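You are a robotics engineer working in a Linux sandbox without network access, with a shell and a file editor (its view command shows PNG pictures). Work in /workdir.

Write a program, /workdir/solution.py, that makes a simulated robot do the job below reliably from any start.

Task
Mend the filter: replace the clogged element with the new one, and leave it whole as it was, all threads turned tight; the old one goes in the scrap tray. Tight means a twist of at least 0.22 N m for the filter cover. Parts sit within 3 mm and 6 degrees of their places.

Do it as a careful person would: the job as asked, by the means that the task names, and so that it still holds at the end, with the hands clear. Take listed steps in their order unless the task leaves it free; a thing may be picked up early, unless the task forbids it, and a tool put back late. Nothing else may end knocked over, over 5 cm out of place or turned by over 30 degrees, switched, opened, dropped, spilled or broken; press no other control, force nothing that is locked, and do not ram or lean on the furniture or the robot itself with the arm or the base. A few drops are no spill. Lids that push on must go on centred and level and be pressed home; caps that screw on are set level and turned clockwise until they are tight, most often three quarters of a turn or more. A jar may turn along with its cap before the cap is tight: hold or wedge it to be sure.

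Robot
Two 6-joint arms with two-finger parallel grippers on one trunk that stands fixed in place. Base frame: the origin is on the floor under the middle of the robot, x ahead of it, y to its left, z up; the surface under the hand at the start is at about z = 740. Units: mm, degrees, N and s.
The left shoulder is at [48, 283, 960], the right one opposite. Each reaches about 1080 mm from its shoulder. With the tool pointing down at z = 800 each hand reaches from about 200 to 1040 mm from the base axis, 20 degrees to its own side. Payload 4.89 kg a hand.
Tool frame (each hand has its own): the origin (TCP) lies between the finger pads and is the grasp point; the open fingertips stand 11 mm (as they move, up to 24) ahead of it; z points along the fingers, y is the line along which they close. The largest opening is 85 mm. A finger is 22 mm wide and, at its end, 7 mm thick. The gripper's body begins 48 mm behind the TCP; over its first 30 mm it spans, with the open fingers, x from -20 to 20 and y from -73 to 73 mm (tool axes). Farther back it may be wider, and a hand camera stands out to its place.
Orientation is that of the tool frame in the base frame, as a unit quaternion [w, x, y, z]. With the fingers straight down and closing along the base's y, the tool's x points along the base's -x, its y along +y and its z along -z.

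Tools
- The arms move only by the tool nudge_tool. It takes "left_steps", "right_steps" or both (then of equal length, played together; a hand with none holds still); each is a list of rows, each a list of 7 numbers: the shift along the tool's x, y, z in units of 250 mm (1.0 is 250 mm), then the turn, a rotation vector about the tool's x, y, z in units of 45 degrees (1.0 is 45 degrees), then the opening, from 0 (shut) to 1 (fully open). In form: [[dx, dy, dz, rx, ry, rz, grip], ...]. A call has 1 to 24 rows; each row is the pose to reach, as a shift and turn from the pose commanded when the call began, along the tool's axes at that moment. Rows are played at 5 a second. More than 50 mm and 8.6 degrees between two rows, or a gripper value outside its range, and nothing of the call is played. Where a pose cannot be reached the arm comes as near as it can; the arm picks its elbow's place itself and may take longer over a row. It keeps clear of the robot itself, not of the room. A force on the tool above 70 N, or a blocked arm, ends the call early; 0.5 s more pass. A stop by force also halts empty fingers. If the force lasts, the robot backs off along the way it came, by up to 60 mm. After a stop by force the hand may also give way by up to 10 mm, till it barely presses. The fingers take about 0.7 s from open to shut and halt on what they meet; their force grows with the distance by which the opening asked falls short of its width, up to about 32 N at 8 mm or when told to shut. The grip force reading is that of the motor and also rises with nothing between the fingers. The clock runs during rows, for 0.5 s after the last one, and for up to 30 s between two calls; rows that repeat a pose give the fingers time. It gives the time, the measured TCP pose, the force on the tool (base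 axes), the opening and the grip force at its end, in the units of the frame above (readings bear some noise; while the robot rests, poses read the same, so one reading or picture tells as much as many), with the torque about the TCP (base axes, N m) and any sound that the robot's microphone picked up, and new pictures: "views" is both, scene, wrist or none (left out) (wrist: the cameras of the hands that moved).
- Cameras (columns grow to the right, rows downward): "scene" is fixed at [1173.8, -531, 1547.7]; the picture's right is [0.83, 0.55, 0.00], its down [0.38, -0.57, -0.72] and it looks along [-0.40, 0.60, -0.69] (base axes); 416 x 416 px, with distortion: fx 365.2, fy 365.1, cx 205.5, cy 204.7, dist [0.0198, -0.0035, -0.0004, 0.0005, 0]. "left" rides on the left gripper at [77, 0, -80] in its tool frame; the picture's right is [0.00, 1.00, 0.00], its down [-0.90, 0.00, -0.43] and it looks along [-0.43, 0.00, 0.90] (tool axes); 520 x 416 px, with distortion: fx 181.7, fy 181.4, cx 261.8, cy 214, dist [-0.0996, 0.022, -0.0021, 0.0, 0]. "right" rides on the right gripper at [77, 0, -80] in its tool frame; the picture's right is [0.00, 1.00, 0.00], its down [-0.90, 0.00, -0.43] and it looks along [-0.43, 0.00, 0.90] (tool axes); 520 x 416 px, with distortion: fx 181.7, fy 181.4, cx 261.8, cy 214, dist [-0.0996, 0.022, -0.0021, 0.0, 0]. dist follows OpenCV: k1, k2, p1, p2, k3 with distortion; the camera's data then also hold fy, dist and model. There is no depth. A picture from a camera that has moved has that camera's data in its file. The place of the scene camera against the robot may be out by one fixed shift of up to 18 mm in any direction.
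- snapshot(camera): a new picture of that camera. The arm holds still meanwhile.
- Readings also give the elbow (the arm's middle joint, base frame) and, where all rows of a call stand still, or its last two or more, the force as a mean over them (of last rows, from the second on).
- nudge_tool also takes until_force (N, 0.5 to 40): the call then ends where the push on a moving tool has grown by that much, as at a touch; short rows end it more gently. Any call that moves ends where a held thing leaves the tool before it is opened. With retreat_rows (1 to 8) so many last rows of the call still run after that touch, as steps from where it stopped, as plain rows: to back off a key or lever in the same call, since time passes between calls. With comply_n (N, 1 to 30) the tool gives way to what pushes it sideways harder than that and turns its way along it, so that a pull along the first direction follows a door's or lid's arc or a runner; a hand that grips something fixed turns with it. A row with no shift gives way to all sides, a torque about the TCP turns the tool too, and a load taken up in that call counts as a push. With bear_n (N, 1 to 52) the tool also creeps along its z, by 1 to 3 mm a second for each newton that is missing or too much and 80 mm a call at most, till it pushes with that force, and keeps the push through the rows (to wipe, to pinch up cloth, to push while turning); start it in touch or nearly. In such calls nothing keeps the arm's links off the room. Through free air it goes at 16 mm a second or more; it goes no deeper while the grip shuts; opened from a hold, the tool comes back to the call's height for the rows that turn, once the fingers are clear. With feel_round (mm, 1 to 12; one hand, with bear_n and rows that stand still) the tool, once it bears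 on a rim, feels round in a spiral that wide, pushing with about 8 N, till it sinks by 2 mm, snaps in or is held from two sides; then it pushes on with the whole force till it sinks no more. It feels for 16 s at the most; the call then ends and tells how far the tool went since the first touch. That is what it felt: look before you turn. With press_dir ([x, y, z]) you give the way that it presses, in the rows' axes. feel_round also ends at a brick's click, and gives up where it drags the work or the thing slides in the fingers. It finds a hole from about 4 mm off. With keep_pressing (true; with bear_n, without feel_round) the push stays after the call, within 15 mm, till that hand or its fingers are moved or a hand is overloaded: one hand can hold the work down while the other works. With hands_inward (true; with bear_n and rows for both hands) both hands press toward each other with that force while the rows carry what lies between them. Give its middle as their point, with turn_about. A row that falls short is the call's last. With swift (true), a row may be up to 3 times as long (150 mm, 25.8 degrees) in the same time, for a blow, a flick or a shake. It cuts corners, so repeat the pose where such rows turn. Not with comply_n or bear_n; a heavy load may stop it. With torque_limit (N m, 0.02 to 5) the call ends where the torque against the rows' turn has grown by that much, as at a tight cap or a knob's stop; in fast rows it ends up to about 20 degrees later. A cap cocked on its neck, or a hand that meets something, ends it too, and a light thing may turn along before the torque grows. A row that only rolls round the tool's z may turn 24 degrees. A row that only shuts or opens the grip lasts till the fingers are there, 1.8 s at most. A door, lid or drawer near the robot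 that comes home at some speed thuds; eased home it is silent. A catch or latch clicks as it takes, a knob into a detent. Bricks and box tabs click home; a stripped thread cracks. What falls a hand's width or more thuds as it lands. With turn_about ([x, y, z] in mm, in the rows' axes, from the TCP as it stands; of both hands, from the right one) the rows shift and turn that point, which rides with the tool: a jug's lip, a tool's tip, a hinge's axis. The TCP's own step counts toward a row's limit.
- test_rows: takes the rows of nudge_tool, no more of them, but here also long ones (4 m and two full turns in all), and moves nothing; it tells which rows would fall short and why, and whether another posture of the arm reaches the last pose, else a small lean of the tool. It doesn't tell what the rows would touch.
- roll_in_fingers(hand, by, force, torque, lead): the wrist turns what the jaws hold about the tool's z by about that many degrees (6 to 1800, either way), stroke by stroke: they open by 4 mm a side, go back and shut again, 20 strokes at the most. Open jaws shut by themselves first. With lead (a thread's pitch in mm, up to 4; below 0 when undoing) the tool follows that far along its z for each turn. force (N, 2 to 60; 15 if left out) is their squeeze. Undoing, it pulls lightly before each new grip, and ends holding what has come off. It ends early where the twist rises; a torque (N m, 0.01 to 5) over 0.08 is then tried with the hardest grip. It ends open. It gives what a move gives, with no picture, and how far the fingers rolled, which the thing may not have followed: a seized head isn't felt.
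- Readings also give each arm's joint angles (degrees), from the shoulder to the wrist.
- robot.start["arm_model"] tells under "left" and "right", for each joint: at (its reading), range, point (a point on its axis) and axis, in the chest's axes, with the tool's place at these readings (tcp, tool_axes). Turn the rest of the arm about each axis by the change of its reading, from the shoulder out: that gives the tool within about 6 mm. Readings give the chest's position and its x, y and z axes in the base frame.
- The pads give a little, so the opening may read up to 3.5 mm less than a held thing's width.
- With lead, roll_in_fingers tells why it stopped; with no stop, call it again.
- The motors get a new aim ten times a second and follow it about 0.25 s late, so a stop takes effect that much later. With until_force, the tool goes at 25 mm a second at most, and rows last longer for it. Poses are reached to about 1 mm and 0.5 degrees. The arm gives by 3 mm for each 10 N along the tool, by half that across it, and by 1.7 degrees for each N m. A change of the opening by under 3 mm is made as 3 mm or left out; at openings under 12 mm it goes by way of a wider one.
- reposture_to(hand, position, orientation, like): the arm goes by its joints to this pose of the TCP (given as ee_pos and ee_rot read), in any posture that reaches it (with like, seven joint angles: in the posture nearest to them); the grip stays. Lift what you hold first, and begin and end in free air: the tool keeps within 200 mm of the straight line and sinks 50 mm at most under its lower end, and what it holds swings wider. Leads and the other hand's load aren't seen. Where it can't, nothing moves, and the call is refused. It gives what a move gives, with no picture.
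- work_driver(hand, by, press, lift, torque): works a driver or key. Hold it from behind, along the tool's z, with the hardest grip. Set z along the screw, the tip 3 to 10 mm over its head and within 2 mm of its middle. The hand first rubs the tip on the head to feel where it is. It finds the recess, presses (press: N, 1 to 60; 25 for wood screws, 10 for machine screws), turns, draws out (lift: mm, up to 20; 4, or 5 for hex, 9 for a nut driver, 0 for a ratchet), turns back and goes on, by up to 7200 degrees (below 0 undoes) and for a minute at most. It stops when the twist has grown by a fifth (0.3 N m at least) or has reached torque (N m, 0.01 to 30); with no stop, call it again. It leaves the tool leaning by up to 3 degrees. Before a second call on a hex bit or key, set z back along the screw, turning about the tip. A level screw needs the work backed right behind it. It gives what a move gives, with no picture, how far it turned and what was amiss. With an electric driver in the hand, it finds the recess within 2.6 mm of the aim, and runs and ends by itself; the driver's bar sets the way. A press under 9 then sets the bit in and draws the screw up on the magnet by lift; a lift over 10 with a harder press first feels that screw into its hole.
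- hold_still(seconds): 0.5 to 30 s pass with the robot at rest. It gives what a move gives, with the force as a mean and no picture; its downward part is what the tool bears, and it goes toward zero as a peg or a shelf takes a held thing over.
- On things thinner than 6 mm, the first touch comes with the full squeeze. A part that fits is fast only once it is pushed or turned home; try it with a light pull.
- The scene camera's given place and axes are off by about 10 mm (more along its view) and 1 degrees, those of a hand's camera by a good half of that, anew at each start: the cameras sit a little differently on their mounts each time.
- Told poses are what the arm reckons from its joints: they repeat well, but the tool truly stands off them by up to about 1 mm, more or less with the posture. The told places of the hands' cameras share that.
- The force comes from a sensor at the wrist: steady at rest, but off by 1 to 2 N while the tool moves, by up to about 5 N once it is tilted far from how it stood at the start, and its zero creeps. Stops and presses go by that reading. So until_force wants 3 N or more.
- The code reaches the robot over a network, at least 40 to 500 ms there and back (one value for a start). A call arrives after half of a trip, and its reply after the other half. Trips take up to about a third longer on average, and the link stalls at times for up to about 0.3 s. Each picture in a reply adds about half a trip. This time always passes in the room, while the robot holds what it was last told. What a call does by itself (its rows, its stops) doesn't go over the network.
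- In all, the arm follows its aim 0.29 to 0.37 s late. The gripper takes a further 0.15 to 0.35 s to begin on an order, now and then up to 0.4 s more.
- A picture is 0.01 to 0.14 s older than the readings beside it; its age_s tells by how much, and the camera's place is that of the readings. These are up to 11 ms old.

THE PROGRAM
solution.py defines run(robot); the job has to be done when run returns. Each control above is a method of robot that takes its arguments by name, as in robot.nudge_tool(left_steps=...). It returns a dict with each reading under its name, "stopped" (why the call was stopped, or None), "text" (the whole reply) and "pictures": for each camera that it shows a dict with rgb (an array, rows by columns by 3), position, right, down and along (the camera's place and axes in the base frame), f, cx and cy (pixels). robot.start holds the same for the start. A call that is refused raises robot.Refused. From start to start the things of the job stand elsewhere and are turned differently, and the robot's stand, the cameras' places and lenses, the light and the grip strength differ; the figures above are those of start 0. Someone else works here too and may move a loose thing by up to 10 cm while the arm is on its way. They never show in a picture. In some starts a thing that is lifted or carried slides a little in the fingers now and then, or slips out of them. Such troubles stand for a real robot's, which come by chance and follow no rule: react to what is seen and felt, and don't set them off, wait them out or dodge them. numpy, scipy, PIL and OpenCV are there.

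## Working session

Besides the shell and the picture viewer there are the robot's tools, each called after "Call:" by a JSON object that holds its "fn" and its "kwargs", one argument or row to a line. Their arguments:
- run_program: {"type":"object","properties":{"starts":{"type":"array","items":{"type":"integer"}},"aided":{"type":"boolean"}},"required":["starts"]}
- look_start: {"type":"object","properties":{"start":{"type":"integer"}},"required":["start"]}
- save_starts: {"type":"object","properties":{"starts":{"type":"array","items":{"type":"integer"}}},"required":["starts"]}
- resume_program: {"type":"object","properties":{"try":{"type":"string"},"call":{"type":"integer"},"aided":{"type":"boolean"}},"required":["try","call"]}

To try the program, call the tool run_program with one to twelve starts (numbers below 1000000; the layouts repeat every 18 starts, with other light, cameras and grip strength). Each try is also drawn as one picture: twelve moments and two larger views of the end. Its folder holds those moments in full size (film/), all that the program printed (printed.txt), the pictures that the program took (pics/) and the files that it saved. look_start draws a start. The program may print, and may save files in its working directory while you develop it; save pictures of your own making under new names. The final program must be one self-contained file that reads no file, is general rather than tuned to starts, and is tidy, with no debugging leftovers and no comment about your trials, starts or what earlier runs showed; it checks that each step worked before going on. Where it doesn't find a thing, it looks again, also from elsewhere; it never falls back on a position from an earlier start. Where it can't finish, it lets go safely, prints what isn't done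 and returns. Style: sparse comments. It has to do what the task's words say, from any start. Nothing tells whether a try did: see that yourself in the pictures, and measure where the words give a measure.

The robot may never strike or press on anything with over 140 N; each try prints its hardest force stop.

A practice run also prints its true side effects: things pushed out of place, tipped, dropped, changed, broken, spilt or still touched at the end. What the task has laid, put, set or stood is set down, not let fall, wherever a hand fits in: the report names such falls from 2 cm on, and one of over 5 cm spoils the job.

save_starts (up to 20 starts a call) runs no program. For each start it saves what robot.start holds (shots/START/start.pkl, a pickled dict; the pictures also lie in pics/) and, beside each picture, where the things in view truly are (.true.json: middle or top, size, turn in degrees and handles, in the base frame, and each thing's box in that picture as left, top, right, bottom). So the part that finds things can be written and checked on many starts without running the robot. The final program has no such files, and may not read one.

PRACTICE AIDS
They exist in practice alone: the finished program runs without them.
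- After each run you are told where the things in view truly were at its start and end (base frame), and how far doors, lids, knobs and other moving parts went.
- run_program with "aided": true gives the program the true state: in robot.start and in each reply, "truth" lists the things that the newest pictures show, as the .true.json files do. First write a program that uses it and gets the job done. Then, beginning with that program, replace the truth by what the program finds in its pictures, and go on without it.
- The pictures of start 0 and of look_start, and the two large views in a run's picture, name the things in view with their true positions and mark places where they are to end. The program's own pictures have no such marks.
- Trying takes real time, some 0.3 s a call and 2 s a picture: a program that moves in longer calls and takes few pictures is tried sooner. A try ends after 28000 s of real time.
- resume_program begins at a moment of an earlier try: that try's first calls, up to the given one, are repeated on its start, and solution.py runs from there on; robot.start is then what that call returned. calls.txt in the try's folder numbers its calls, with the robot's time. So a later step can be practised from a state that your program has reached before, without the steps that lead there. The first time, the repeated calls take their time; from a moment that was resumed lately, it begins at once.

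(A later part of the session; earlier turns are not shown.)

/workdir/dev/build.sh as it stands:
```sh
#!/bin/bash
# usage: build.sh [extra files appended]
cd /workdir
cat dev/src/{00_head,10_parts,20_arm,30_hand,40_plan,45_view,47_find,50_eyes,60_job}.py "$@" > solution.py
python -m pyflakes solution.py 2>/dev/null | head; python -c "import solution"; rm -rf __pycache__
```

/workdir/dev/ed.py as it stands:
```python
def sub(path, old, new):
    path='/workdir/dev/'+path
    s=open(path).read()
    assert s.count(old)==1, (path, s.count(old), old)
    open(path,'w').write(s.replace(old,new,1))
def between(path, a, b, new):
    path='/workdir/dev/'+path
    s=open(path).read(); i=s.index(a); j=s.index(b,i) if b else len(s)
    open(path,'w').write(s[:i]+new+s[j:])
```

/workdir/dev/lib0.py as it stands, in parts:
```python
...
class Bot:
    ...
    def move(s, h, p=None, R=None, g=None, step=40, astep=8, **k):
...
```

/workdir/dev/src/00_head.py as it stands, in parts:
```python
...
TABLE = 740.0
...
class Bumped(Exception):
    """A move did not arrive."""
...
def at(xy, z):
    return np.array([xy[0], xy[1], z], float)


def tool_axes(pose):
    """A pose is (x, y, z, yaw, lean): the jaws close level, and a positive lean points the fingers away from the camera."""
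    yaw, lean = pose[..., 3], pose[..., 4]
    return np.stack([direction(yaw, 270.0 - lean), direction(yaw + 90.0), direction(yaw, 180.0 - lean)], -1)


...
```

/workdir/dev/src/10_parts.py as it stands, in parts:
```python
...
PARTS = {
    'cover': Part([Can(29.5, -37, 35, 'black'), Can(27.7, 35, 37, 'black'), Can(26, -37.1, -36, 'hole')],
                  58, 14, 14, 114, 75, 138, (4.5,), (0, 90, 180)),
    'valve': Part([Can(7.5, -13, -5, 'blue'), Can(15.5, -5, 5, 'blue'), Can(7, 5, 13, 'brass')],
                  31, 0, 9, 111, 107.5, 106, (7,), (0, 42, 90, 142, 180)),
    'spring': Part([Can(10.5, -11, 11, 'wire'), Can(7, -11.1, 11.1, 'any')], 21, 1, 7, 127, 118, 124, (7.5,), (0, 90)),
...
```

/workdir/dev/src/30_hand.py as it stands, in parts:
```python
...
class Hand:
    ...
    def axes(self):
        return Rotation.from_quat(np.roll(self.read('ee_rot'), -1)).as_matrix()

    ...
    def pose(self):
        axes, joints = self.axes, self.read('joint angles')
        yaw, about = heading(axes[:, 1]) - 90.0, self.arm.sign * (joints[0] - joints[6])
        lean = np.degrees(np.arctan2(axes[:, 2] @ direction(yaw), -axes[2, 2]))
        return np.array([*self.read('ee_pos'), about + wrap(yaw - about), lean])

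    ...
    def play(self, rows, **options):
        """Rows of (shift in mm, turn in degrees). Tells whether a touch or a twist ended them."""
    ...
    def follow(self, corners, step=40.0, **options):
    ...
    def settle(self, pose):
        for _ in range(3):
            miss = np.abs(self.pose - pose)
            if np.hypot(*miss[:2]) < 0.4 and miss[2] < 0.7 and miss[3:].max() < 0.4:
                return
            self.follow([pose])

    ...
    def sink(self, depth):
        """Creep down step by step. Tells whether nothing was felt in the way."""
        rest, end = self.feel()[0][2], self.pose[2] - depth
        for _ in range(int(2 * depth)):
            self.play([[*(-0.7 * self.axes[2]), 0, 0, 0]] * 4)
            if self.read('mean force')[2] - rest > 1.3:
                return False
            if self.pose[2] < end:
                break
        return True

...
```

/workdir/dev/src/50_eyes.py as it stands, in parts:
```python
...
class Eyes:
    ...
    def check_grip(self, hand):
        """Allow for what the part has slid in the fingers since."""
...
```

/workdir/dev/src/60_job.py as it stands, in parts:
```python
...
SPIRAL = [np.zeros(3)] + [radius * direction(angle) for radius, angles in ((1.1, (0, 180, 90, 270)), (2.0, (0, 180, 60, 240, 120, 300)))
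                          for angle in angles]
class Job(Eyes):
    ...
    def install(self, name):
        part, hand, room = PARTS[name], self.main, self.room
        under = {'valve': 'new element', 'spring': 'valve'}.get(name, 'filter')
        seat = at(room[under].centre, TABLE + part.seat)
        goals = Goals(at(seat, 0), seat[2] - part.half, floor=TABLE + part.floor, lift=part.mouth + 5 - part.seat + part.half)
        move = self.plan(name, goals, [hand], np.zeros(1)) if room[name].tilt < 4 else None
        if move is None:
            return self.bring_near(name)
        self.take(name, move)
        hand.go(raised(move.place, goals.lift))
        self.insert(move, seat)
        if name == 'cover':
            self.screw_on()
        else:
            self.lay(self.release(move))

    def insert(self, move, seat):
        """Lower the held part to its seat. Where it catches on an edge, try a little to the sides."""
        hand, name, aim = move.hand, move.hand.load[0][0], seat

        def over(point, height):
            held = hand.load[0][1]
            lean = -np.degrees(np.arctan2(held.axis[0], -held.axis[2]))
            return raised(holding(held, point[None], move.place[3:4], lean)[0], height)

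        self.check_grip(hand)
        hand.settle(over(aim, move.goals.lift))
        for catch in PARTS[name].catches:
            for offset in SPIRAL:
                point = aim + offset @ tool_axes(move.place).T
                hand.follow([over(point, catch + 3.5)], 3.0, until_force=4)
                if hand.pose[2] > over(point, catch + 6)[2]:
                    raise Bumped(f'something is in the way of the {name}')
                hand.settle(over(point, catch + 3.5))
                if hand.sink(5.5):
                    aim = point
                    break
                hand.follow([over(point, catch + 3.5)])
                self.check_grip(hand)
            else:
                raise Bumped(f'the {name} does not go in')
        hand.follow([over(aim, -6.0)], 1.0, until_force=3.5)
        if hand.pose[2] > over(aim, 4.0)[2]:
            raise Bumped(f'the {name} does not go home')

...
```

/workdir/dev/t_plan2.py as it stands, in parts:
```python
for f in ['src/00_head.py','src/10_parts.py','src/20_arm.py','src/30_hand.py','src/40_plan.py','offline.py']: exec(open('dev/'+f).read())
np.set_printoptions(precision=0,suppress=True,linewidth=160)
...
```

```bash
cd /workdir; grep -v ' look #' runs/018_start3/trace.txt | cut -c1-190
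```

```text
    0 survey 
    3   search ['leaflet', 'filter']
   10     spot leaflet: [724.2 175.3 740. ] t0 0.79 0.43
   10     spot filter: [876.7  60.3 740. ] t0 0.76 0.93
   10   calibrate 
   43     right mount [-0.7 -4.4  3.7 -0.  -0.4 -0.5] yaw 90.0 cover: [870.   60.6 848. ] t0 off [0.  0.6 0. ] true t0 leaflet [724.2 175.3 740. ] 103
   43   calibrate 
   73     left mount [-4.1 -4.8  1.2  0.1  0.4  0.1] yaw 89.9 cover: [870.1  60.6 848. ] t0 off [0.1 0.6 0. ] true t0 leaflet [724.2 175.3 740. ] 103
   73   search ['tray', 'new element']
   73     spot tray none 
   73     spot new element: [999.9 140.7 780.1] t0 off [-0.1  0.7  0.1] true t0 0.83 0.56
   73     examine new element
   95       new element: [1000.8  139.9  780.1] t0 off [ 0.8 -0.1  0.1] true t0
   95     spot tray: [ 858.6 -185.4  740. ] t0 off [ -1.4   4.6 -16. ] true t0 0.77 0.73
   95   leaflet [715.8 178.7 740. ] 104 true [715.6 179.3 873. ]104.0 tray: [ 858.6 -185.4  740. ] t0 off [ -1.4   4.6 -16. ] true t0
   95 unscrew 
  114     grip_cover : w 58.8 force [-0.1  0.  -0.1] at [ 870.3   60.3  870.6 -149.8   -0.1]
  123     turn_cover : -270 False f [-2.9  1.4 -0.1] T -0.05
  141     grip_cover : w 58.8 force [1.  2.7 0.2] at [ 870.7   60.7  870.2 -150.     0.1]
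  150     turn_cover : -270 False f [ 2.2 -4.3  0.1] T -0.05
  168     grip_cover : w 58.8 force [ 0.2 -0.1  2.3] at [ 870.1   60.5  870.9 -150.3    0. ]
  177     turn_cover : -270 False f [ 0.5 -2.4  3.1] T -0.06
  195     grip_cover : w 58.8 force [-0.3 -2.8  1.7] at [ 870.1   60.3  870.5 -150.6    0.1]
  204     turn_cover : -270 False f [-0.1 -3.3  0.2] T -0.04
  219     grip_cover : w 58.5 force [ 4.3 -1.9  0. ] at [ 870.2   60.5  870.4 -150.8    0.2]
  228     turn_cover : -270 False f [-0.2 -0.2 -0.3] T 0.00
  235 bring_near cover
  235   take cover left pick [870.1  60.6 873.3 -15.2   0. ] place [870.1 240.6 796.4  -3.2   0. ] tilt 0.0 cost 92
  242       confirm cover: cover: [869.7  60.7 854. ] t0 off [-0.3  0.7 -0. ] true t0 q 0.71 0.90
  255       note_grip cover: held [ 0.2  0.  19.2] pitch 0.3 w 60.1 true [-0.  -0.  19.2] t1
  260   set_down  left pick [870.1  60.6 873.3 -15.2   0. ] place [870.1 240.6 796.4  -3.2   0. ] tilt 0.0 cost 92
  274     confirm cover: cover: [870.3 240.  777.1] t0 off [-0.7  1.   0.1] true t0 q 0.87 0.98
  274 bring_near valve
  274   take valve left pick [870.1  60.6 871.1 -30.2   0. ] place [780.1 180.6 773.1 -38.2   0. ] tilt 0.0 cost 134
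  281       confirm valve: valve: [870.   60.7 851. ] t0 off [-0.   0.7 -0. ] true t0 q 0.96 0.40 rider 0.51
  296       note_grip valve: held [-0.2  0.1 20. ] pitch 0.1 w 32.0 true [-0.6  0.1 20. ] t0
  300   set_down  left pick [870.1  60.6 871.1 -30.2   0. ] place [780.1 180.6 773.1 -38.2   0. ] tilt 0.0 cost 134
  312     confirm valve: valve: [780.2 180.6 753. ] t0 off [0.2 0.6 0. ] true t0 q 0.98 0.39 rider 0.53
  312 scrap old element
  312   take old element right pick [867.7  60.3 848.2   7.5  10. ] place [ 856.2 -185.7  826.3    7.1   10. ] tilt 0.0 cost 97
  326       confirm old element: old element: [870.1  60.7 806. ] t0 off [ 0.1  0.7 -0. ] true t0 q 0.67 0.20
  339       note_grip old element: held [ 4.6 -0.  42.1] pitch -9.9 w 39.5 true [ 4.8  0.  42.1] t0
  348     confirm tray: tray: [ 856.3 -189.3  740. ] t0 off [ -3.7   0.7 -16. ] true t0 q 0.75 1.10
  348   set_down  right pick [867.7  60.3 848.2   7.5  10. ] place [ 853.9 -189.6  826.3    7.1   10. ] tilt 0.0 cost 97
  362 check 
  371     confirm tray: tray: [ 860.5 -189.   740. ] t0 off [  0.5   1.  -16. ] true t0 q 0.96 0.82
  371     confirm old element: old element: [ 856.9 -188.9  784.1] t0 off [0.9 1.1 0.1] true t0 q 0.52 0.79
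  371 install new element
  371   bring_near new element
  371     take new element left pick [997.2 141.5 818.3 -23.7  20. ] place [806.6 332.4 818.3 -26.6  20. ] tilt 0.0 cost 248
  384         confirm new element: new element: [1001.5  140.1  780.1] t0 off [1.5 0.1 0.1] true t0 q 0.84 0.89
  397         note_grip new element: held [ 9.7  0.2 37.4] pitch -20.0 w 39.3 true [11.4  0.1 36.9] t1
  399     set_down  left pick [997.2 141.5 818.3 -23.7  20. ] place [806.6 332.4 818.3 -26.6  20. ] tilt 0.0 cost 248
  413       confirm new element: new element: [810.2 330.8 780.1] t0 off [ 1.2 -0.2  0.1] true t0 q 0.80 0.89
  413 install new element
  413   take new element left pick [810.2 330.8 820.8 -11.6   0. ] place [870.1  60.6 846.8 -15.2   0. ] tilt 0.0 cost 3
  419       confirm new element: new element: [809.  332.  780.1] t0 off [0.  1.  0.1] true t0 q 0.83 0.81
  433       note_grip new element: held [ 0.1  0.3 40.9] pitch -0.2 w 40.0 true [ 0.2  0.1 41. ] t1
  441   insert  left pick [810.2 330.8 820.8 -11.6   0. ] place [870.1  60.6 846.8 -15.2   0. ] tilt 0.0 cost 3
  443       check_grip : held [ 0.1  0.3 40.9] pitch -0.2 w 40.0 true [ 0.6 -0.9 40.5] t0
  468       sink : True at [870.5  59.8 899.6 -15.5   0.2] f [-0.2 -0.1 -0.3]
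  489       sink : True at [870.6  60.4 855.8 -15.5   0.2] f [-0.1 -0.   0. ]
  496 check 
  505     confirm new element: new element: [869.6  61.4 806.2] t0 off [-0.4  1.4  0.2] true t0 q 0.52 0.21
  505 install valve
  505   take valve left pick [780.2 180.6 773.1 -38.2   0. ] place [869.6  61.4 871.1 -15.2   0. ] tilt 0.0 cost 14
  511       confirm valve: valve: [780.4 180.7 753. ] t0 off [ 0.4  0.7 -0. ] true t0 q 0.98 0.39 rider 0.55
  520       note_grip valve: held [-0.3  0.4 20.4] pitch 0.0 w 32.0 true [-0.4 -0.2 20.4] t0
  526   insert  left pick [780.2 180.6 773.1 -38.2   0. ] place [869.6  61.4 871.1 -15.2   0. ] tilt 0.0 cost 14
  528       check_grip : held [-0.3  0.4 20.4] pitch 0.0 w 32.0 true [-0.1 -0.6 20.7] t0
  553       sink : False at [869.   61.  877.1 -15.1  -0.1] f [ 0.4 -0.4  1.6]
  556       check_grip : held [-0.3  0.4 20.4] pitch 0.0 w 32.0 true [-0.1  0.1 20.9] t0
  572       sink : False at [868.2  61.1 877.7 -15.5   0.4] f [ 0.3 -0.5  1.6]
  574       check_grip : held [-0.3  0.4 20.4] pitch 0.0 w 32.0 true [-0.6 -0.2 20.7] t0
  596       sink : False at [870.6  61.  876.9 -15.4   0.2] f [-0.5 -0.5  1.5]
  599       check_grip : held [-0.3  0.4 20.4] pitch 0.0 w 32.0 true [ 0.1 -0.2 20.2] t0
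  622       sink : False at [869.5  62.4 877.3 -14.9   0.3] f [ 0.1 -1.   2.1]
  626       check_grip : held [-0.3  0.4 20.4] pitch 0.0 w 32.0 true [-0.5 -0.4 20.3] t0
  651       sink : True at [869.   60.2 875.2 -15.4   0.3] f [ 0.1 -0.5  0.1]
  656 check 
  668     confirm valve: valve: [869.3  60.4 852.1] t0 off [0.3 0.4 1.1] true t0 q 0.97 0.39 rider 0.50
  668 install cover
  668   take cover left pick [870.3 240.  796.4  -3.2   0. ] place [870.1  60.6 873.4 -15.2   0. ] tilt 0.0 cost 2
  675       confirm cover: cover: [870.4 240.1 777.1] t0 off [-0.6  1.1  0.1] true t0 q 0.87 0.98
  690       note_grip cover: held [-0.2  0.4 20. ] pitch 0.1 w 60.1 true [-0.9 -0.6 20.1] t0
  698   insert  left pick [870.3 240.  796.4  -3.2   0. ] place [870.1  60.6 873.4 -15.2   0. ] tilt 0.0 cost 2
  699       check_grip : held [-0.2  0.4 20. ] pitch 0.1 w 60.1 true [-1.2 -0.4 20.6] t1
  725       sink : True at [870.   59.8 875.9 -15.4  -0.1] f [-0.  -0.5  0. ]
  726   screw_on 
  740       grip_cover : w 60.1 force [ 0. -0. -0.] at [870.2  59.9 870.6 134.8  -0. ]
  749       turn_cover : 255 False f [ 1.  -0.7  3.7] T 0.06
  761       grip_cover : w 60.1 force [-0.4  0.1  0.2] at [870.2  60.1 870.7 119.7  -0.1]
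  771       turn_cover : 255 False f [-0.6 -0.1  3.8] T 0.05
  783       grip_cover : w 60.1 force [0.1 0.2 0.1] at [869.8  60.4 870.3 105.3  -0.2]
  792       turn_cover : 255 False f [0.  0.  0.1] T 0.05
  806       grip_cover : w 60.1 force [-0.1  0.2  0.4] at [869.8  60.6 869.9 119.9  -0.1]
  815       turn_cover : 255 False f [-0.7 -2.8  0.1] T 0.06
  829       grip_cover : w 60.1 force [ 0.1 -0.   0.1] at [869.8  60.8 870.5 104.8   0.2]
  832       turn_cover : 46 True f [ 0.5 -0.3  0.2] T -0.26
  832     pull_tight 
  833         turn_cover : 1 False f [ 0.3 -1.   0.2] T 0.28
  835         turn_cover : 2 False f [ 0.3 -0.8  0.1] T 0.35
  838         turn_cover : 3 False f [ 0.3 -1.   0.6] T 0.38
  841         turn_cover : 2 False f [-0.3 -0.7  0.3] T 0.40
  842       True twist 0.40
  845 check 
  856     confirm cover: cover: [870.2  61.  847.6] t0 off [ 0.2  1.  -0.4] true t0 q 0.67 0.88
```

```bash
cd /workdir; for s in 0 1 4; do echo == $s; grep -E 'sink|check_grip|pull_tight|True twist|False twist|turn_cover.*True|bring_near|!!' runs/018_start$s/trace.txt | cut -c1-170; done; cat runs/018_start3/calls.txt | awk '{d=$2-p; p=$2; if (d>8) print $0, d}'
```

```text
== 0
  190 bring_near cover
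  221 bring_near valve
  324       check_grip : held [ 1.4  0.1 41.4] pitch -1.7 w 39.6 true [-0.3 -0.3 41. ] t1
  344       sink : True at [869.9  61.6 900.9 -15.2   1.5] f [-0.5 -0.2 -1. ]
  358       sink : True at [869.2  61.4 857.2 -15.2   1.4] f [-1.4 -0.   0.3]
  392       check_grip : held [ 0.1 -0.  20.4] pitch -0.0 w 32.0 true [-0.8 -0.4 20. ] t1
  413       sink : True at [869.9  60.7 875.5 -15.1  -0. ] f [-0.4 -0.  -0.3]
  449       check_grip : held [-0.4  0.1 18.8] pitch 0.0 w 60.1 true [-1.4 -0.4 19. ] t1
  472       sink : True at [869.2  60.9 874.6 -15.4  -0. ] f [-0.7 -0.3 -0.8]
  564       turn_cover : 45 True f [0.7 0.3 0.5] T -0.24
  564     pull_tight 
  572       True twist 0.38
== 1
  187 bring_near cover
  219 bring_near valve
  322       check_grip : held [-0.2  0.4 40.6] pitch 0.2 w 39.2 true [-0.3  1.  41. ] t0
  339       sink : True at [769.    9.6 899.5 -20.7  -0.1] f [-0.4  0.3 -0.6]
  358       sink : True at [769.8   9.2 855.6 -20.7  -0.2] f [-0.   0.1 -0. ]
  392       check_grip : held [ 0.3  0.4 20.5] pitch -0.1 w 31.6 true [ 0.7  0.7 20.8] t0
  409       sink : True at [769.9   9.2 875.6 -20.7   0.2] f [-0.3  0.1  0.2]
  444       check_grip : held [ 0.   0.4 19. ] pitch 0.0 w 59.6 true [-0.4  1.3 19.1] t0
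  464       sink : True at [769.7   9.  874.9 -20.6  -0.2] f [-0.1  0.2 -0.3]
  550       turn_cover : 45 True f [1.  0.1 0.5] T -0.22
  550     pull_tight 
  559       True twist 0.40
== 4
  212 bring_near cover
  252 bring_near valve
  350   bring_near new element
  413       check_grip : held [ 0.4 -0.1 40. ] pitch 0.2 w 39.7 true [ 0.6 -0.3 40.6] t0
  436       sink : True at [770.1  60.2 899.1 -17.1  -0.5] f [ 0.7 -0.1 -0.8]
  458       sink : True at [770.   60.3 855.1 -17.1  -0.1] f [ 0.2 -0.4 -0.6]
  500       check_grip : held [ 0.4 -0.1 22.7] pitch 0.3 w 31.3 true [ 0.5 -0.6 21.7] t0
  524       sink : True at [769.7  60.4 877.5 -47.5  -0.3] f [ 0.1 -0.2 -0.1]
  569       check_grip : held [ 0.2 -0.1 19.9] pitch -0.7 w 60.1 true [-0.3 -0.8 20.2] t1
  599       sink : True at [768.9  60.9 875.8 -17.4   0.9] f [ 0.2 -0.5 -0.6]
  711       turn_cover : 46 True f [0.6 0.5 0.1] T -0.28
  711     pull_tight 
  730       True twist 0.51
```

View /workdir/runs/018_start3/film.png

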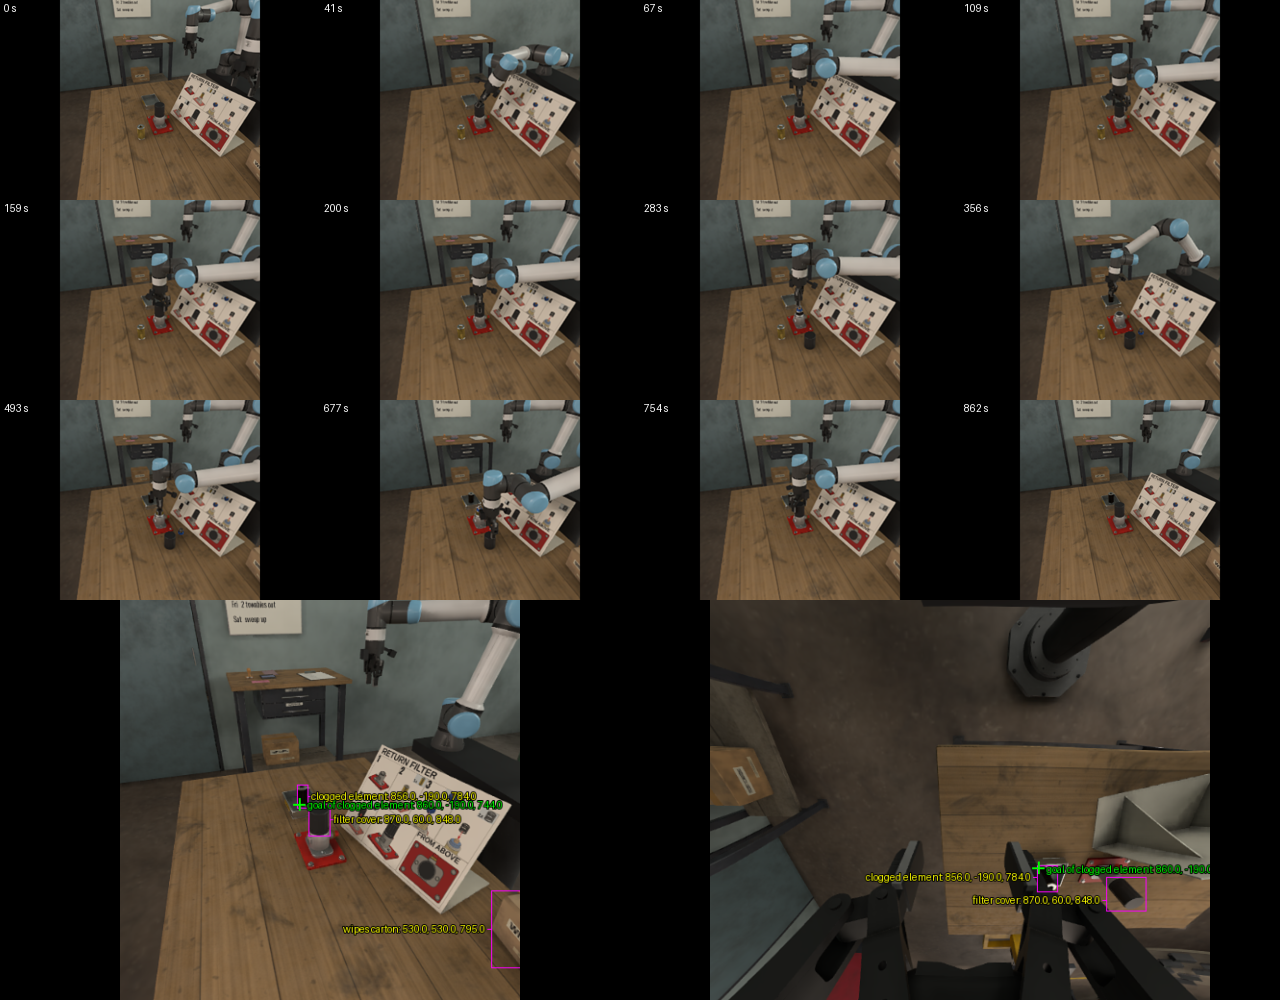

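```bash
cd /workdir/dev && python - <<'E'
from ed import *
sub('src/10_parts.py',"107.5, 106, (7,),","107.5, 106, (6.5,),")
sub('src/30_hand.py',"self.play([[*(-0.7 * self.axes[2]), 0, 0, 0]] * 4)","self.play([[*(-0.7 * self.axes[2]), 0, 0, 0]] * 3)")
sub('src/60_job.py',"""        under = {'valve': 'new element', 'spring': 'valve'}.get(name, 'filter')
        seat = at(room[under].centre, TABLE + part.seat)
""","""        under = {'valve': ('filter', 'new element'), 'spring': ('valve',)}.get(name, ('filter',))
        seat = at(np.mean([room[each].centre for each in under], 0), TABLE + part.seat)
""")
between('src/60_job.py',"        for catch in PARTS[name].catches:","        hand.follow([over(aim, -6.0)]","""        for catch in PARTS[name].catches:
            doubt = 3.0
            for offset in SPIRAL:
                point = aim + offset @ tool_axes(move.place).T
                hand.follow([over(point, catch + doubt)], 3.0, until_force=4)
                if hand.pose[2] > over(point, catch + doubt + 3)[2]:
                    raise Bumped(f'something is in the way of the {name}')
                hand.settle(over(point, catch + doubt))
                if hand.sink(doubt + 1.7):
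                    aim = point
                    break
                catch, doubt = hand.pose[2] - over(point, 0.0)[2], 2.0
                hand.follow([over(point, catch + doubt)])
                self.check_grip(hand)
            else:
                raise Bumped(f'the {name} does not go in')
""")
E
./build.sh dev/trace.py
```

```text
(no output)
```

Call:
{"fn": "run_program", "kwargs": {
  "starts": [2,5,6,7,8,9,10,11],
  "aided": true
}}

```text
start 2: the program ran to its end; ended at 609 s after 342 calls; force stops 0; side effects: none; picture: runs/019_start2/film.png
truly, at the start (base frame, mm): new element middle [842.0, 217.0, 780.0], turned 123.0 degrees; filter cover middle [820.0, 60.0, 848.0], turned 90.0 degrees; scrap tray top [810.0, -190.0, 744.0], turned 92.0 degrees; leaflet middle [599.0, -70.0, 873.0], turned 95.0 degrees; wipes carton middle [480.0, 530.0, 795.0], turned 84.0 degrees
truly, at the end (base frame, mm): filter cover middle [820.0, 60.0, 848.0], turned 96.0 degrees; clogged element middle [809.0, -190.0, 784.0], turned 89.0 degrees; scrap tray top [810.0, -190.0, 744.0], turned 92.0 degrees; wipes carton middle [480.0, 530.0, 795.0], turned 84.0 degrees
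pics 38 cpu 16 []

start 5: the program ran to its end; ended at 601 s after 333 calls; force stops 0; side effects: none; picture: runs/019_start5/film.png
truly, at the start (base frame, mm): new element middle [720.0, 142.0, 780.0], turned -91.0 degrees; filter cover middle [820.0, 60.0, 848.0], turned 90.0 degrees; scrap tray top [810.0, -190.0, 744.0], turned 92.0 degrees; leaflet middle [539.0, -16.0, 873.0], turned 98.0 degrees; wipes carton middle [480.0, 530.0, 795.0], turned 84.0 degrees; scrap tray middle [810.0, -190.0, 756.0], turned 92.0 degrees
truly, at the end (base frame, mm): filter cover middle [820.0, 60.0, 848.0], turned 96.0 degrees; clogged element middle [806.0, -190.0, 784.0], turned 89.0 degrees; scrap tray top [810.0, -190.0, 744.0], turned 92.0 degrees
pics 39 cpu 18 []

start 6: the program ran to its end; ended at 605 s after 332 calls; force stops 0; side effects: none; picture: runs/019_start6/film.png
truly, at the start (base frame, mm): new element middle [666.0, 224.0, 780.0], turned -142.0 degrees; filter cover middle [770.0, 60.0, 848.0], turned 90.0 degrees; scrap tray top [760.0, -190.0, 744.0], turned 92.0 degrees; leaflet middle [477.0, 13.0, 873.0], turned 91.0 degrees; wipes carton middle [430.0, 530.0, 795.0], turned 84.0 degrees; scrap tray middle [760.0, -190.0, 756.0], turned 92.0 degrees
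truly, at the end (base frame, mm): filter cover middle [770.0, 60.0, 848.0], turned 101.0 degrees; clogged element middle [756.0, -190.0, 784.0], turned 88.0 degrees; scrap tray top [760.0, -190.0, 744.0], turned 92.0 degrees; wipes carton middle [430.0, 530.0, 795.0], turned 84.0 degrees
pics 38 cpu 19 []

start 7: the program ran to its end; ended at 784 s after 403 calls; force stops 0; side effects: none; picture: runs/019_start7/film.png
truly, at the start (base frame, mm): new element middle [896.0, 22.0, 780.0], turned -92.0 degrees; filter cover middle [820.0, -90.0, 848.0], turned 90.0 degrees; scrap tray top [810.0, -340.0, 744.0], turned 92.0 degrees; leaflet middle [551.0, -158.0, 873.0], turned 81.0 degrees; wipes carton middle [480.0, 380.0, 795.0], turned 84.0 degrees; scrap tray middle [810.0, -340.0, 756.0], turned 92.0 degrees
truly, at the end (base frame, mm): new element middle [819.0, -90.0, 806.0], turned 134.0 degrees; filter cover middle [820.0, -90.0, 848.0], turned 6.0 degrees; clogged element middle [807.0, -340.0, 784.0], turned 87.0 degrees; scrap tray top [810.0, -340.0, 744.0], turned 92.0 degrees; wipes carton middle [480.0, 380.0, 795.0], turned 84.0 degrees; leaflet middle [551.0, -158.0, 873.0], turned 81.0 degrees
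pics 52 cpu 28 [' Dropped  [ 925.7 -188.8  840.5    6.5    9.5]']

start 8: the program ran to its end; ended at 576 s after 349 calls; force stops 0; side effects: none; picture: runs/019_start8/film.png
truly, at the start (base frame, mm): new element middle [768.0, 177.0, 780.0], turned -173.0 degrees; filter cover middle [770.0, 60.0, 848.0], turned 90.0 degrees; scrap tray top [760.0, -190.0, 744.0], turned 92.0 degrees; leaflet middle [489.0, 46.0, 873.0], turned 87.0 degrees; wipes carton middle [430.0, 530.0, 795.0], turned 84.0 degrees; scrap tray middle [760.0, -190.0, 756.0], turned 92.0 degrees
truly, at the end (base frame, mm): filter cover middle [770.0, 60.0, 848.0], turned 4.0 degrees; clogged element middle [757.0, -190.0, 784.0], turned 89.0 degrees; scrap tray top [760.0, -190.0, 744.0], turned 92.0 degrees; wipes carton middle [430.0, 530.0, 795.0], turned 84.0 degrees
pics 38 cpu 19 []

start 9: the program ran to its end; ended at 94 s after 41 calls; force stops 0; side effects: none; picture: runs/019_start9/film.png
truly, at the start (base frame, mm): new element middle [804.0, 163.0, 780.0], turned 162.0 degrees; filter cover middle [820.0, -40.0, 848.0], turned 90.0 degrees; scrap tray top [810.0, -290.0, 744.0], turned 92.0 degrees; leaflet middle [567.0, -87.0, 873.0], turned 80.0 degrees; wipes carton middle [480.0, 430.0, 795.0], turned 84.0 degrees; scrap tray middle [810.0, -290.0, 756.0], turned 92.0 degrees
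truly, at the end (base frame, mm): new element middle [804.0, 163.0, 780.0], turned 162.0 degrees; filter cover middle [820.0, -40.0, 848.0], turned 90.0 degrees; scrap tray top [810.0, -290.0, 744.0], turned 92.0 degrees; leaflet middle [567.0, -87.0, 873.0], turned 80.0 degrees; wipes carton middle [480.0, 430.0, 795.0], turned 84.0 degrees
olution.py", line 1668, in off
    if p is None or t is None or 'centre' not in t: return f'{n}: {show(p)}' + (f' true {t.get("centre")} t{t["tilt"]}' if t else '')
                                                                                                            ~^^^^^^^^
KeyError: 'tilt'

pics 12 cpu 6 [" KeyError 'tilt' [ 803.4  163.9  850.  -128.8    0. ]"]

start 10: the program ran to its end; ended at 803 s after 476 calls; force stops 0; side effects: none; picture: runs/019_start10/film.png
truly, at the start (base frame, mm): new element middle [998.0, 264.0, 780.0], turned 110.0 degrees; filter cover middle [820.0, 60.0, 848.0], turned 90.0 degrees; scrap tray top [810.0, -190.0, 744.0], turned 92.0 degrees; leaflet middle [582.0, 72.0, 873.0], turned 101.0 degrees; scrap tray middle [810.0, -190.0, 756.0], turned 92.0 degrees; wipes carton middle [480.0, 530.0, 795.0], turned 84.0 degrees
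truly, at the end (base frame, mm): filter cover middle [820.0, 60.0, 848.0], turned 8.0 degrees; clogged element middle [807.0, -190.0, 784.0], turned 89.0 degrees; scrap tray top [810.0, -190.0, 744.0], turned 92.0 degrees; wipes carton middle [480.0, 530.0, 795.0], turned 84.0 degrees
pics 63 cpu 27 [' Changed  [820.4  59.8 939.2 -15.9  -0. ]', ' Bumped the left hand fell short [995.6 269.6 854.8 118.5 -1', ' Dropped  [774.7 124.9 915.9 -11.4   0.1]']

start 11: the program ran to its end; ended at 633 s after 341 calls; force stops 0; side effects: none; picture: runs/019_start11/film.png
truly, at the start (base frame, mm): new element middle [833.0, 176.0, 780.0], turned 69.0 degrees; filter cover middle [820.0, 60.0, 848.0], turned 90.0 degrees; scrap tray top [810.0, -190.0, 744.0], turned 92.0 degrees; leaflet middle [538.0, 114.0, 873.0], turned 84.0 degrees; wipes carton middle [480.0, 530.0, 795.0], turned 84.0 degrees
truly, at the end (base frame, mm): filter cover middle [820.0, 60.0, 848.0], turned 6.0 degrees; clogged element middle [806.0, -190.0, 784.0], turned 89.0 degrees; scrap tray top [810.0, -190.0, 744.0], turned 92.0 degrees; wipes carton middle [480.0, 530.0, 795.0], turned 84.0 degrees
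pics 38 cpu 20 []
```

```bash
cd /workdir; ls; ls dev dev/src runs | head -100; wc -l dev/src/*; cat dev/build.sh; cat dev/trace.py
```

```text
dev
pics
runs
shots
solution.py
start0
dev:
aided.py
aided_run.py
build.sh
drop_run.py
e1.py
e2.py
e3.py
e4.py
e5.py
e6.py
e7.py
ed.py
lib0.py
logs.py
mont.py
mounts.pkl
offline.py
old
rect.py
src
t_acc.py
t_acc2.py
t_arm.py
t_cal.py
t_coil.py
t_dims.py
t_looks.py
t_lost.py
t_plan.py
t_plan2.py
t_show.py
t_survey.py
t_top.py
t_track.py
t_zoom.py
trace.py
vis.py

dev/src:
00_head.py
10_parts.py
20_arm.py
30_hand.py
40_plan.py
45_view.py
47_find.py
50_eyes.py
60_job.py

runs:
002_start4
003_start4
004_start4
005_start4
006_start4
007_start4
008_start4
009_start4
010_start0
010_start12
010_start13
010_start2
010_start4
010_start8
011_start0
012_start0
012_start3
012_start7
013_start1
013_start10
013_start13
013_start15
013_start17
013_start4
013_start6
013_start9
014_start11
014_start14
014_start16
014_start2
014_start5
014_start8
015_start11
015_start14
015_start16
015_start2
015_start5
015_start8
016_start11
016_start14
016_start16
016_start2
016_start5
016_start8
017_start0
017_start1
018_start0
018_start1
018_start3
   63 dev/src/00_head.py
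  239 dev/src/10_parts.py
  136 dev/src/20_arm.py
  126 dev/src/30_hand.py
  122 dev/src/40_plan.py
  199 dev/src/45_view.py
  212 dev/src/47_find.py
  168 dev/src/50_eyes.py
  391 dev/src/60_job.py
 1656 total
#!/bin/bash
# usage: build.sh [extra files appended]
cd /workdir
cat dev/src/{00_head,10_parts,20_arm,30_hand,40_plan,45_view,47_find,50_eyes,60_job}.py "$@" > solution.py
python -m pyflakes solution.py 2>/dev/null | head; python -c "import solution"; rm -rf __pycache__


import pickle, time, traceback
np.set_printoptions(precision=1, suppress=True, linewidth=200)
TRUE = {'cover': 'filter cover', 'valve': 'bypass valve', 'spring': 'hold-down spring', 'old element': 'clogged element', 'new element': 'new element', 'tray': 'scrap tray'}
QUIET = ('grip_cover', 'turn_cover', 'sink', 'confirm', 'note_grip', 'check_grip')
LOG, LINES, TRUTH, STACKED = [], [], {}, []
def say(*a): LINES.append('%5.0f ' % JOB.reply['t'] + '  ' * len(STACKED) + ' '.join(map(str, a)))
def show(p): return 'None' if p is None else f'{p.centre} t{p.tilt:.0f}' + (f' h{heading(p.axis):.0f}' if 1 < p.tilt < 179 else '')
def off(n, p=None):
    p = p or JOB.room.get(n); t = TRUTH.get(TRUE.get(n))
    if p is None or t is None or 'centre' not in t: return f'{n}: {show(p)}' + (f' true {t.get("centre")} t{t["tilt"]}' if t else '')
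    return f'{n}: {show(p)} off {p.centre - t["centre"]} true t{t["tilt"]}'
def traced(cls, name, after=None):
    f = getattr(cls, name)
    def g(self, *a, **k):
        label = name + ' ' + ' '.join(str(x) for x in a if isinstance(x, (str, Exception)) or isinstance(x, list) and x and isinstance(x[0], str))
        for x in a:
            if isinstance(x, Move): label += f' {x.hand.side} pick {x.pick} place {x.place} tilt {x.goals.tilt} cost {x.cost:.0f}'
        if not (after and name in QUIET): say(label)
        STACKED.append(label.strip())
        try:
            r = f(self, *a, **k)
            if after: say((label + ': ') * (name in QUIET) + after(self, r, *a))
            return r
        except Exception as e:
            if not getattr(e, 'said', 0): say('!!', type(e).__name__, e, self.active.pose if hasattr(self, 'active') else ''); e.said = 1
            raise
        finally: STACKED.pop()
    setattr(cls, name, g)
def grip_line(s, r, hand, *a):
    n, p = hand.load[0]; t = TRUTH.get(TRUE[n])
    return f'held {p.centre} pitch {np.degrees(np.arctan2(p.axis[0], -p.axis[2])):.1f} w {hand.width}' + (f' true {hand.tool.local(np.array(t["centre"]))} t{t["tilt"]}' if t else '')
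for n in ('unscrew', 'bring_near', 'scrap', 'install', 'take', 'insert', 'screw_on', 'recover', 'put_aside', 'let_go', 'search', 'set_down'): traced(Job, n)
traced(Job, 'examine', lambda s, r, n: off(n) + (' | ' + off('spring') if n == 'valve' else ''))
traced(Job, 'confirm', lambda s, r, v, n, *a: off(n) + ' q %.2f %.2f' % (evidence(v, s.room, n, s.room[n]) if n in s.room else (0, 0)) + (' rider %.2f' % evidence(v, s.room, 'spring', s.room['spring'])[0] if s.room.riders(n) else ''))
traced(Job, 'calibrate', lambda s, r, h: f'{h.side} mount {h.mount} yaw {s.room["filter"].yaw:.1f} ' + off('cover') + f' leaflet {s.room["leaflet"].centre} {s.room["leaflet"].yaw:.0f}')
traced(Job, 'survey', lambda s, r: f'leaflet {s.room["leaflet"].centre} {s.room["leaflet"].yaw:.0f} true ' + (str(np.array(TRUTH['leaflet']['centre']) - 96.5 * direction(TRUTH['leaflet']['yaw'] + 90.)) + str(TRUTH['leaflet']['yaw']) if 'leaflet' in TRUTH else '') + ' ' + off('tray'))
traced(Job, 'grip_cover', lambda s, r, *a: f'w {s.main.width} force {s.main.read("mean force") - r[0]} at {s.main.pose}'); traced(Job, 'turn_cover', lambda s, r, *a: f'{r[0]:.0f} {r[1]} f {s.main.read("wrist_force")} T {s.main.read("ft_torque")[2]:.2f}'); traced(Job, 'check'); traced(Job, 'note_grip', grip_line); traced(Job, 'check_grip', grip_line)
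traced(Job, 'pull_tight', lambda s, r, rest: f'{r} twist {s.main.read("ft_torque")[2] - rest[1][2]:.2f}')
traced(Hand, 'sink', lambda s, r, d: f'{r} at {s.pose} f {s.read("mean force")}')
_spot = spot
def spot(view, room, name):
    p = _spot(view, room, name); say('spot', off(name, p) if p else name + ' none', '%.2f %.2f' % evidence([view], room, name, p) if p else ''); return p
def look(self, hand):
    hand.feel()
    r = self.robot.snapshot(camera=hand.side)
    T = {t['name']: t for t in r.get('truth', [])}; TRUTH.update(T)
    LOG.append(dict(tag='/'.join(s.split(' pick')[0] for s in STACKED), cam=hand.side, pic=r['pictures'][hand.side], truth=T, mount=hand.mount.copy(), t=self.reply['t'],
                    reply={k: v for k, v in self.reply.items() if k not in ('pictures', 'truth', 'text')},
                    room={n: (p.centre, p.frame, p.yaw) for n, p in self.room.items()}, load=[(n, p.centre, p.axis) for n, p in hand.load]))
    say('look #%d' % (len(LOG) - 1), hand.side, hand.pose)
    view = View(r['pictures'][hand.side], hand.mount, self.top, hand.tool, hand.width)
    self.top.see(view)
    return view
Job.look = look
_init = Job.__init__
def init(self, robot):
    global JOB
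    JOB = self; _init(self, robot)
Job.__init__ = init
_run = run
def run(robot):
    t0 = time.process_time()
    try: _run(robot)
    except Exception: LINES.append(traceback.format_exc()); print(LINES[-1][-300:])
    finally:
        open('trace.txt', 'w').write('\n'.join(LINES) + '\n')
        pickle.dump(dict(start=dict(robot.start), log=LOG), open('log.pkl', 'wb'))
        print('pics', len(LOG), 'cpu %.0f' % (time.process_time() - t0), [l.split('!!')[1][:60] for l in LINES if '!!' in l][:8])
```

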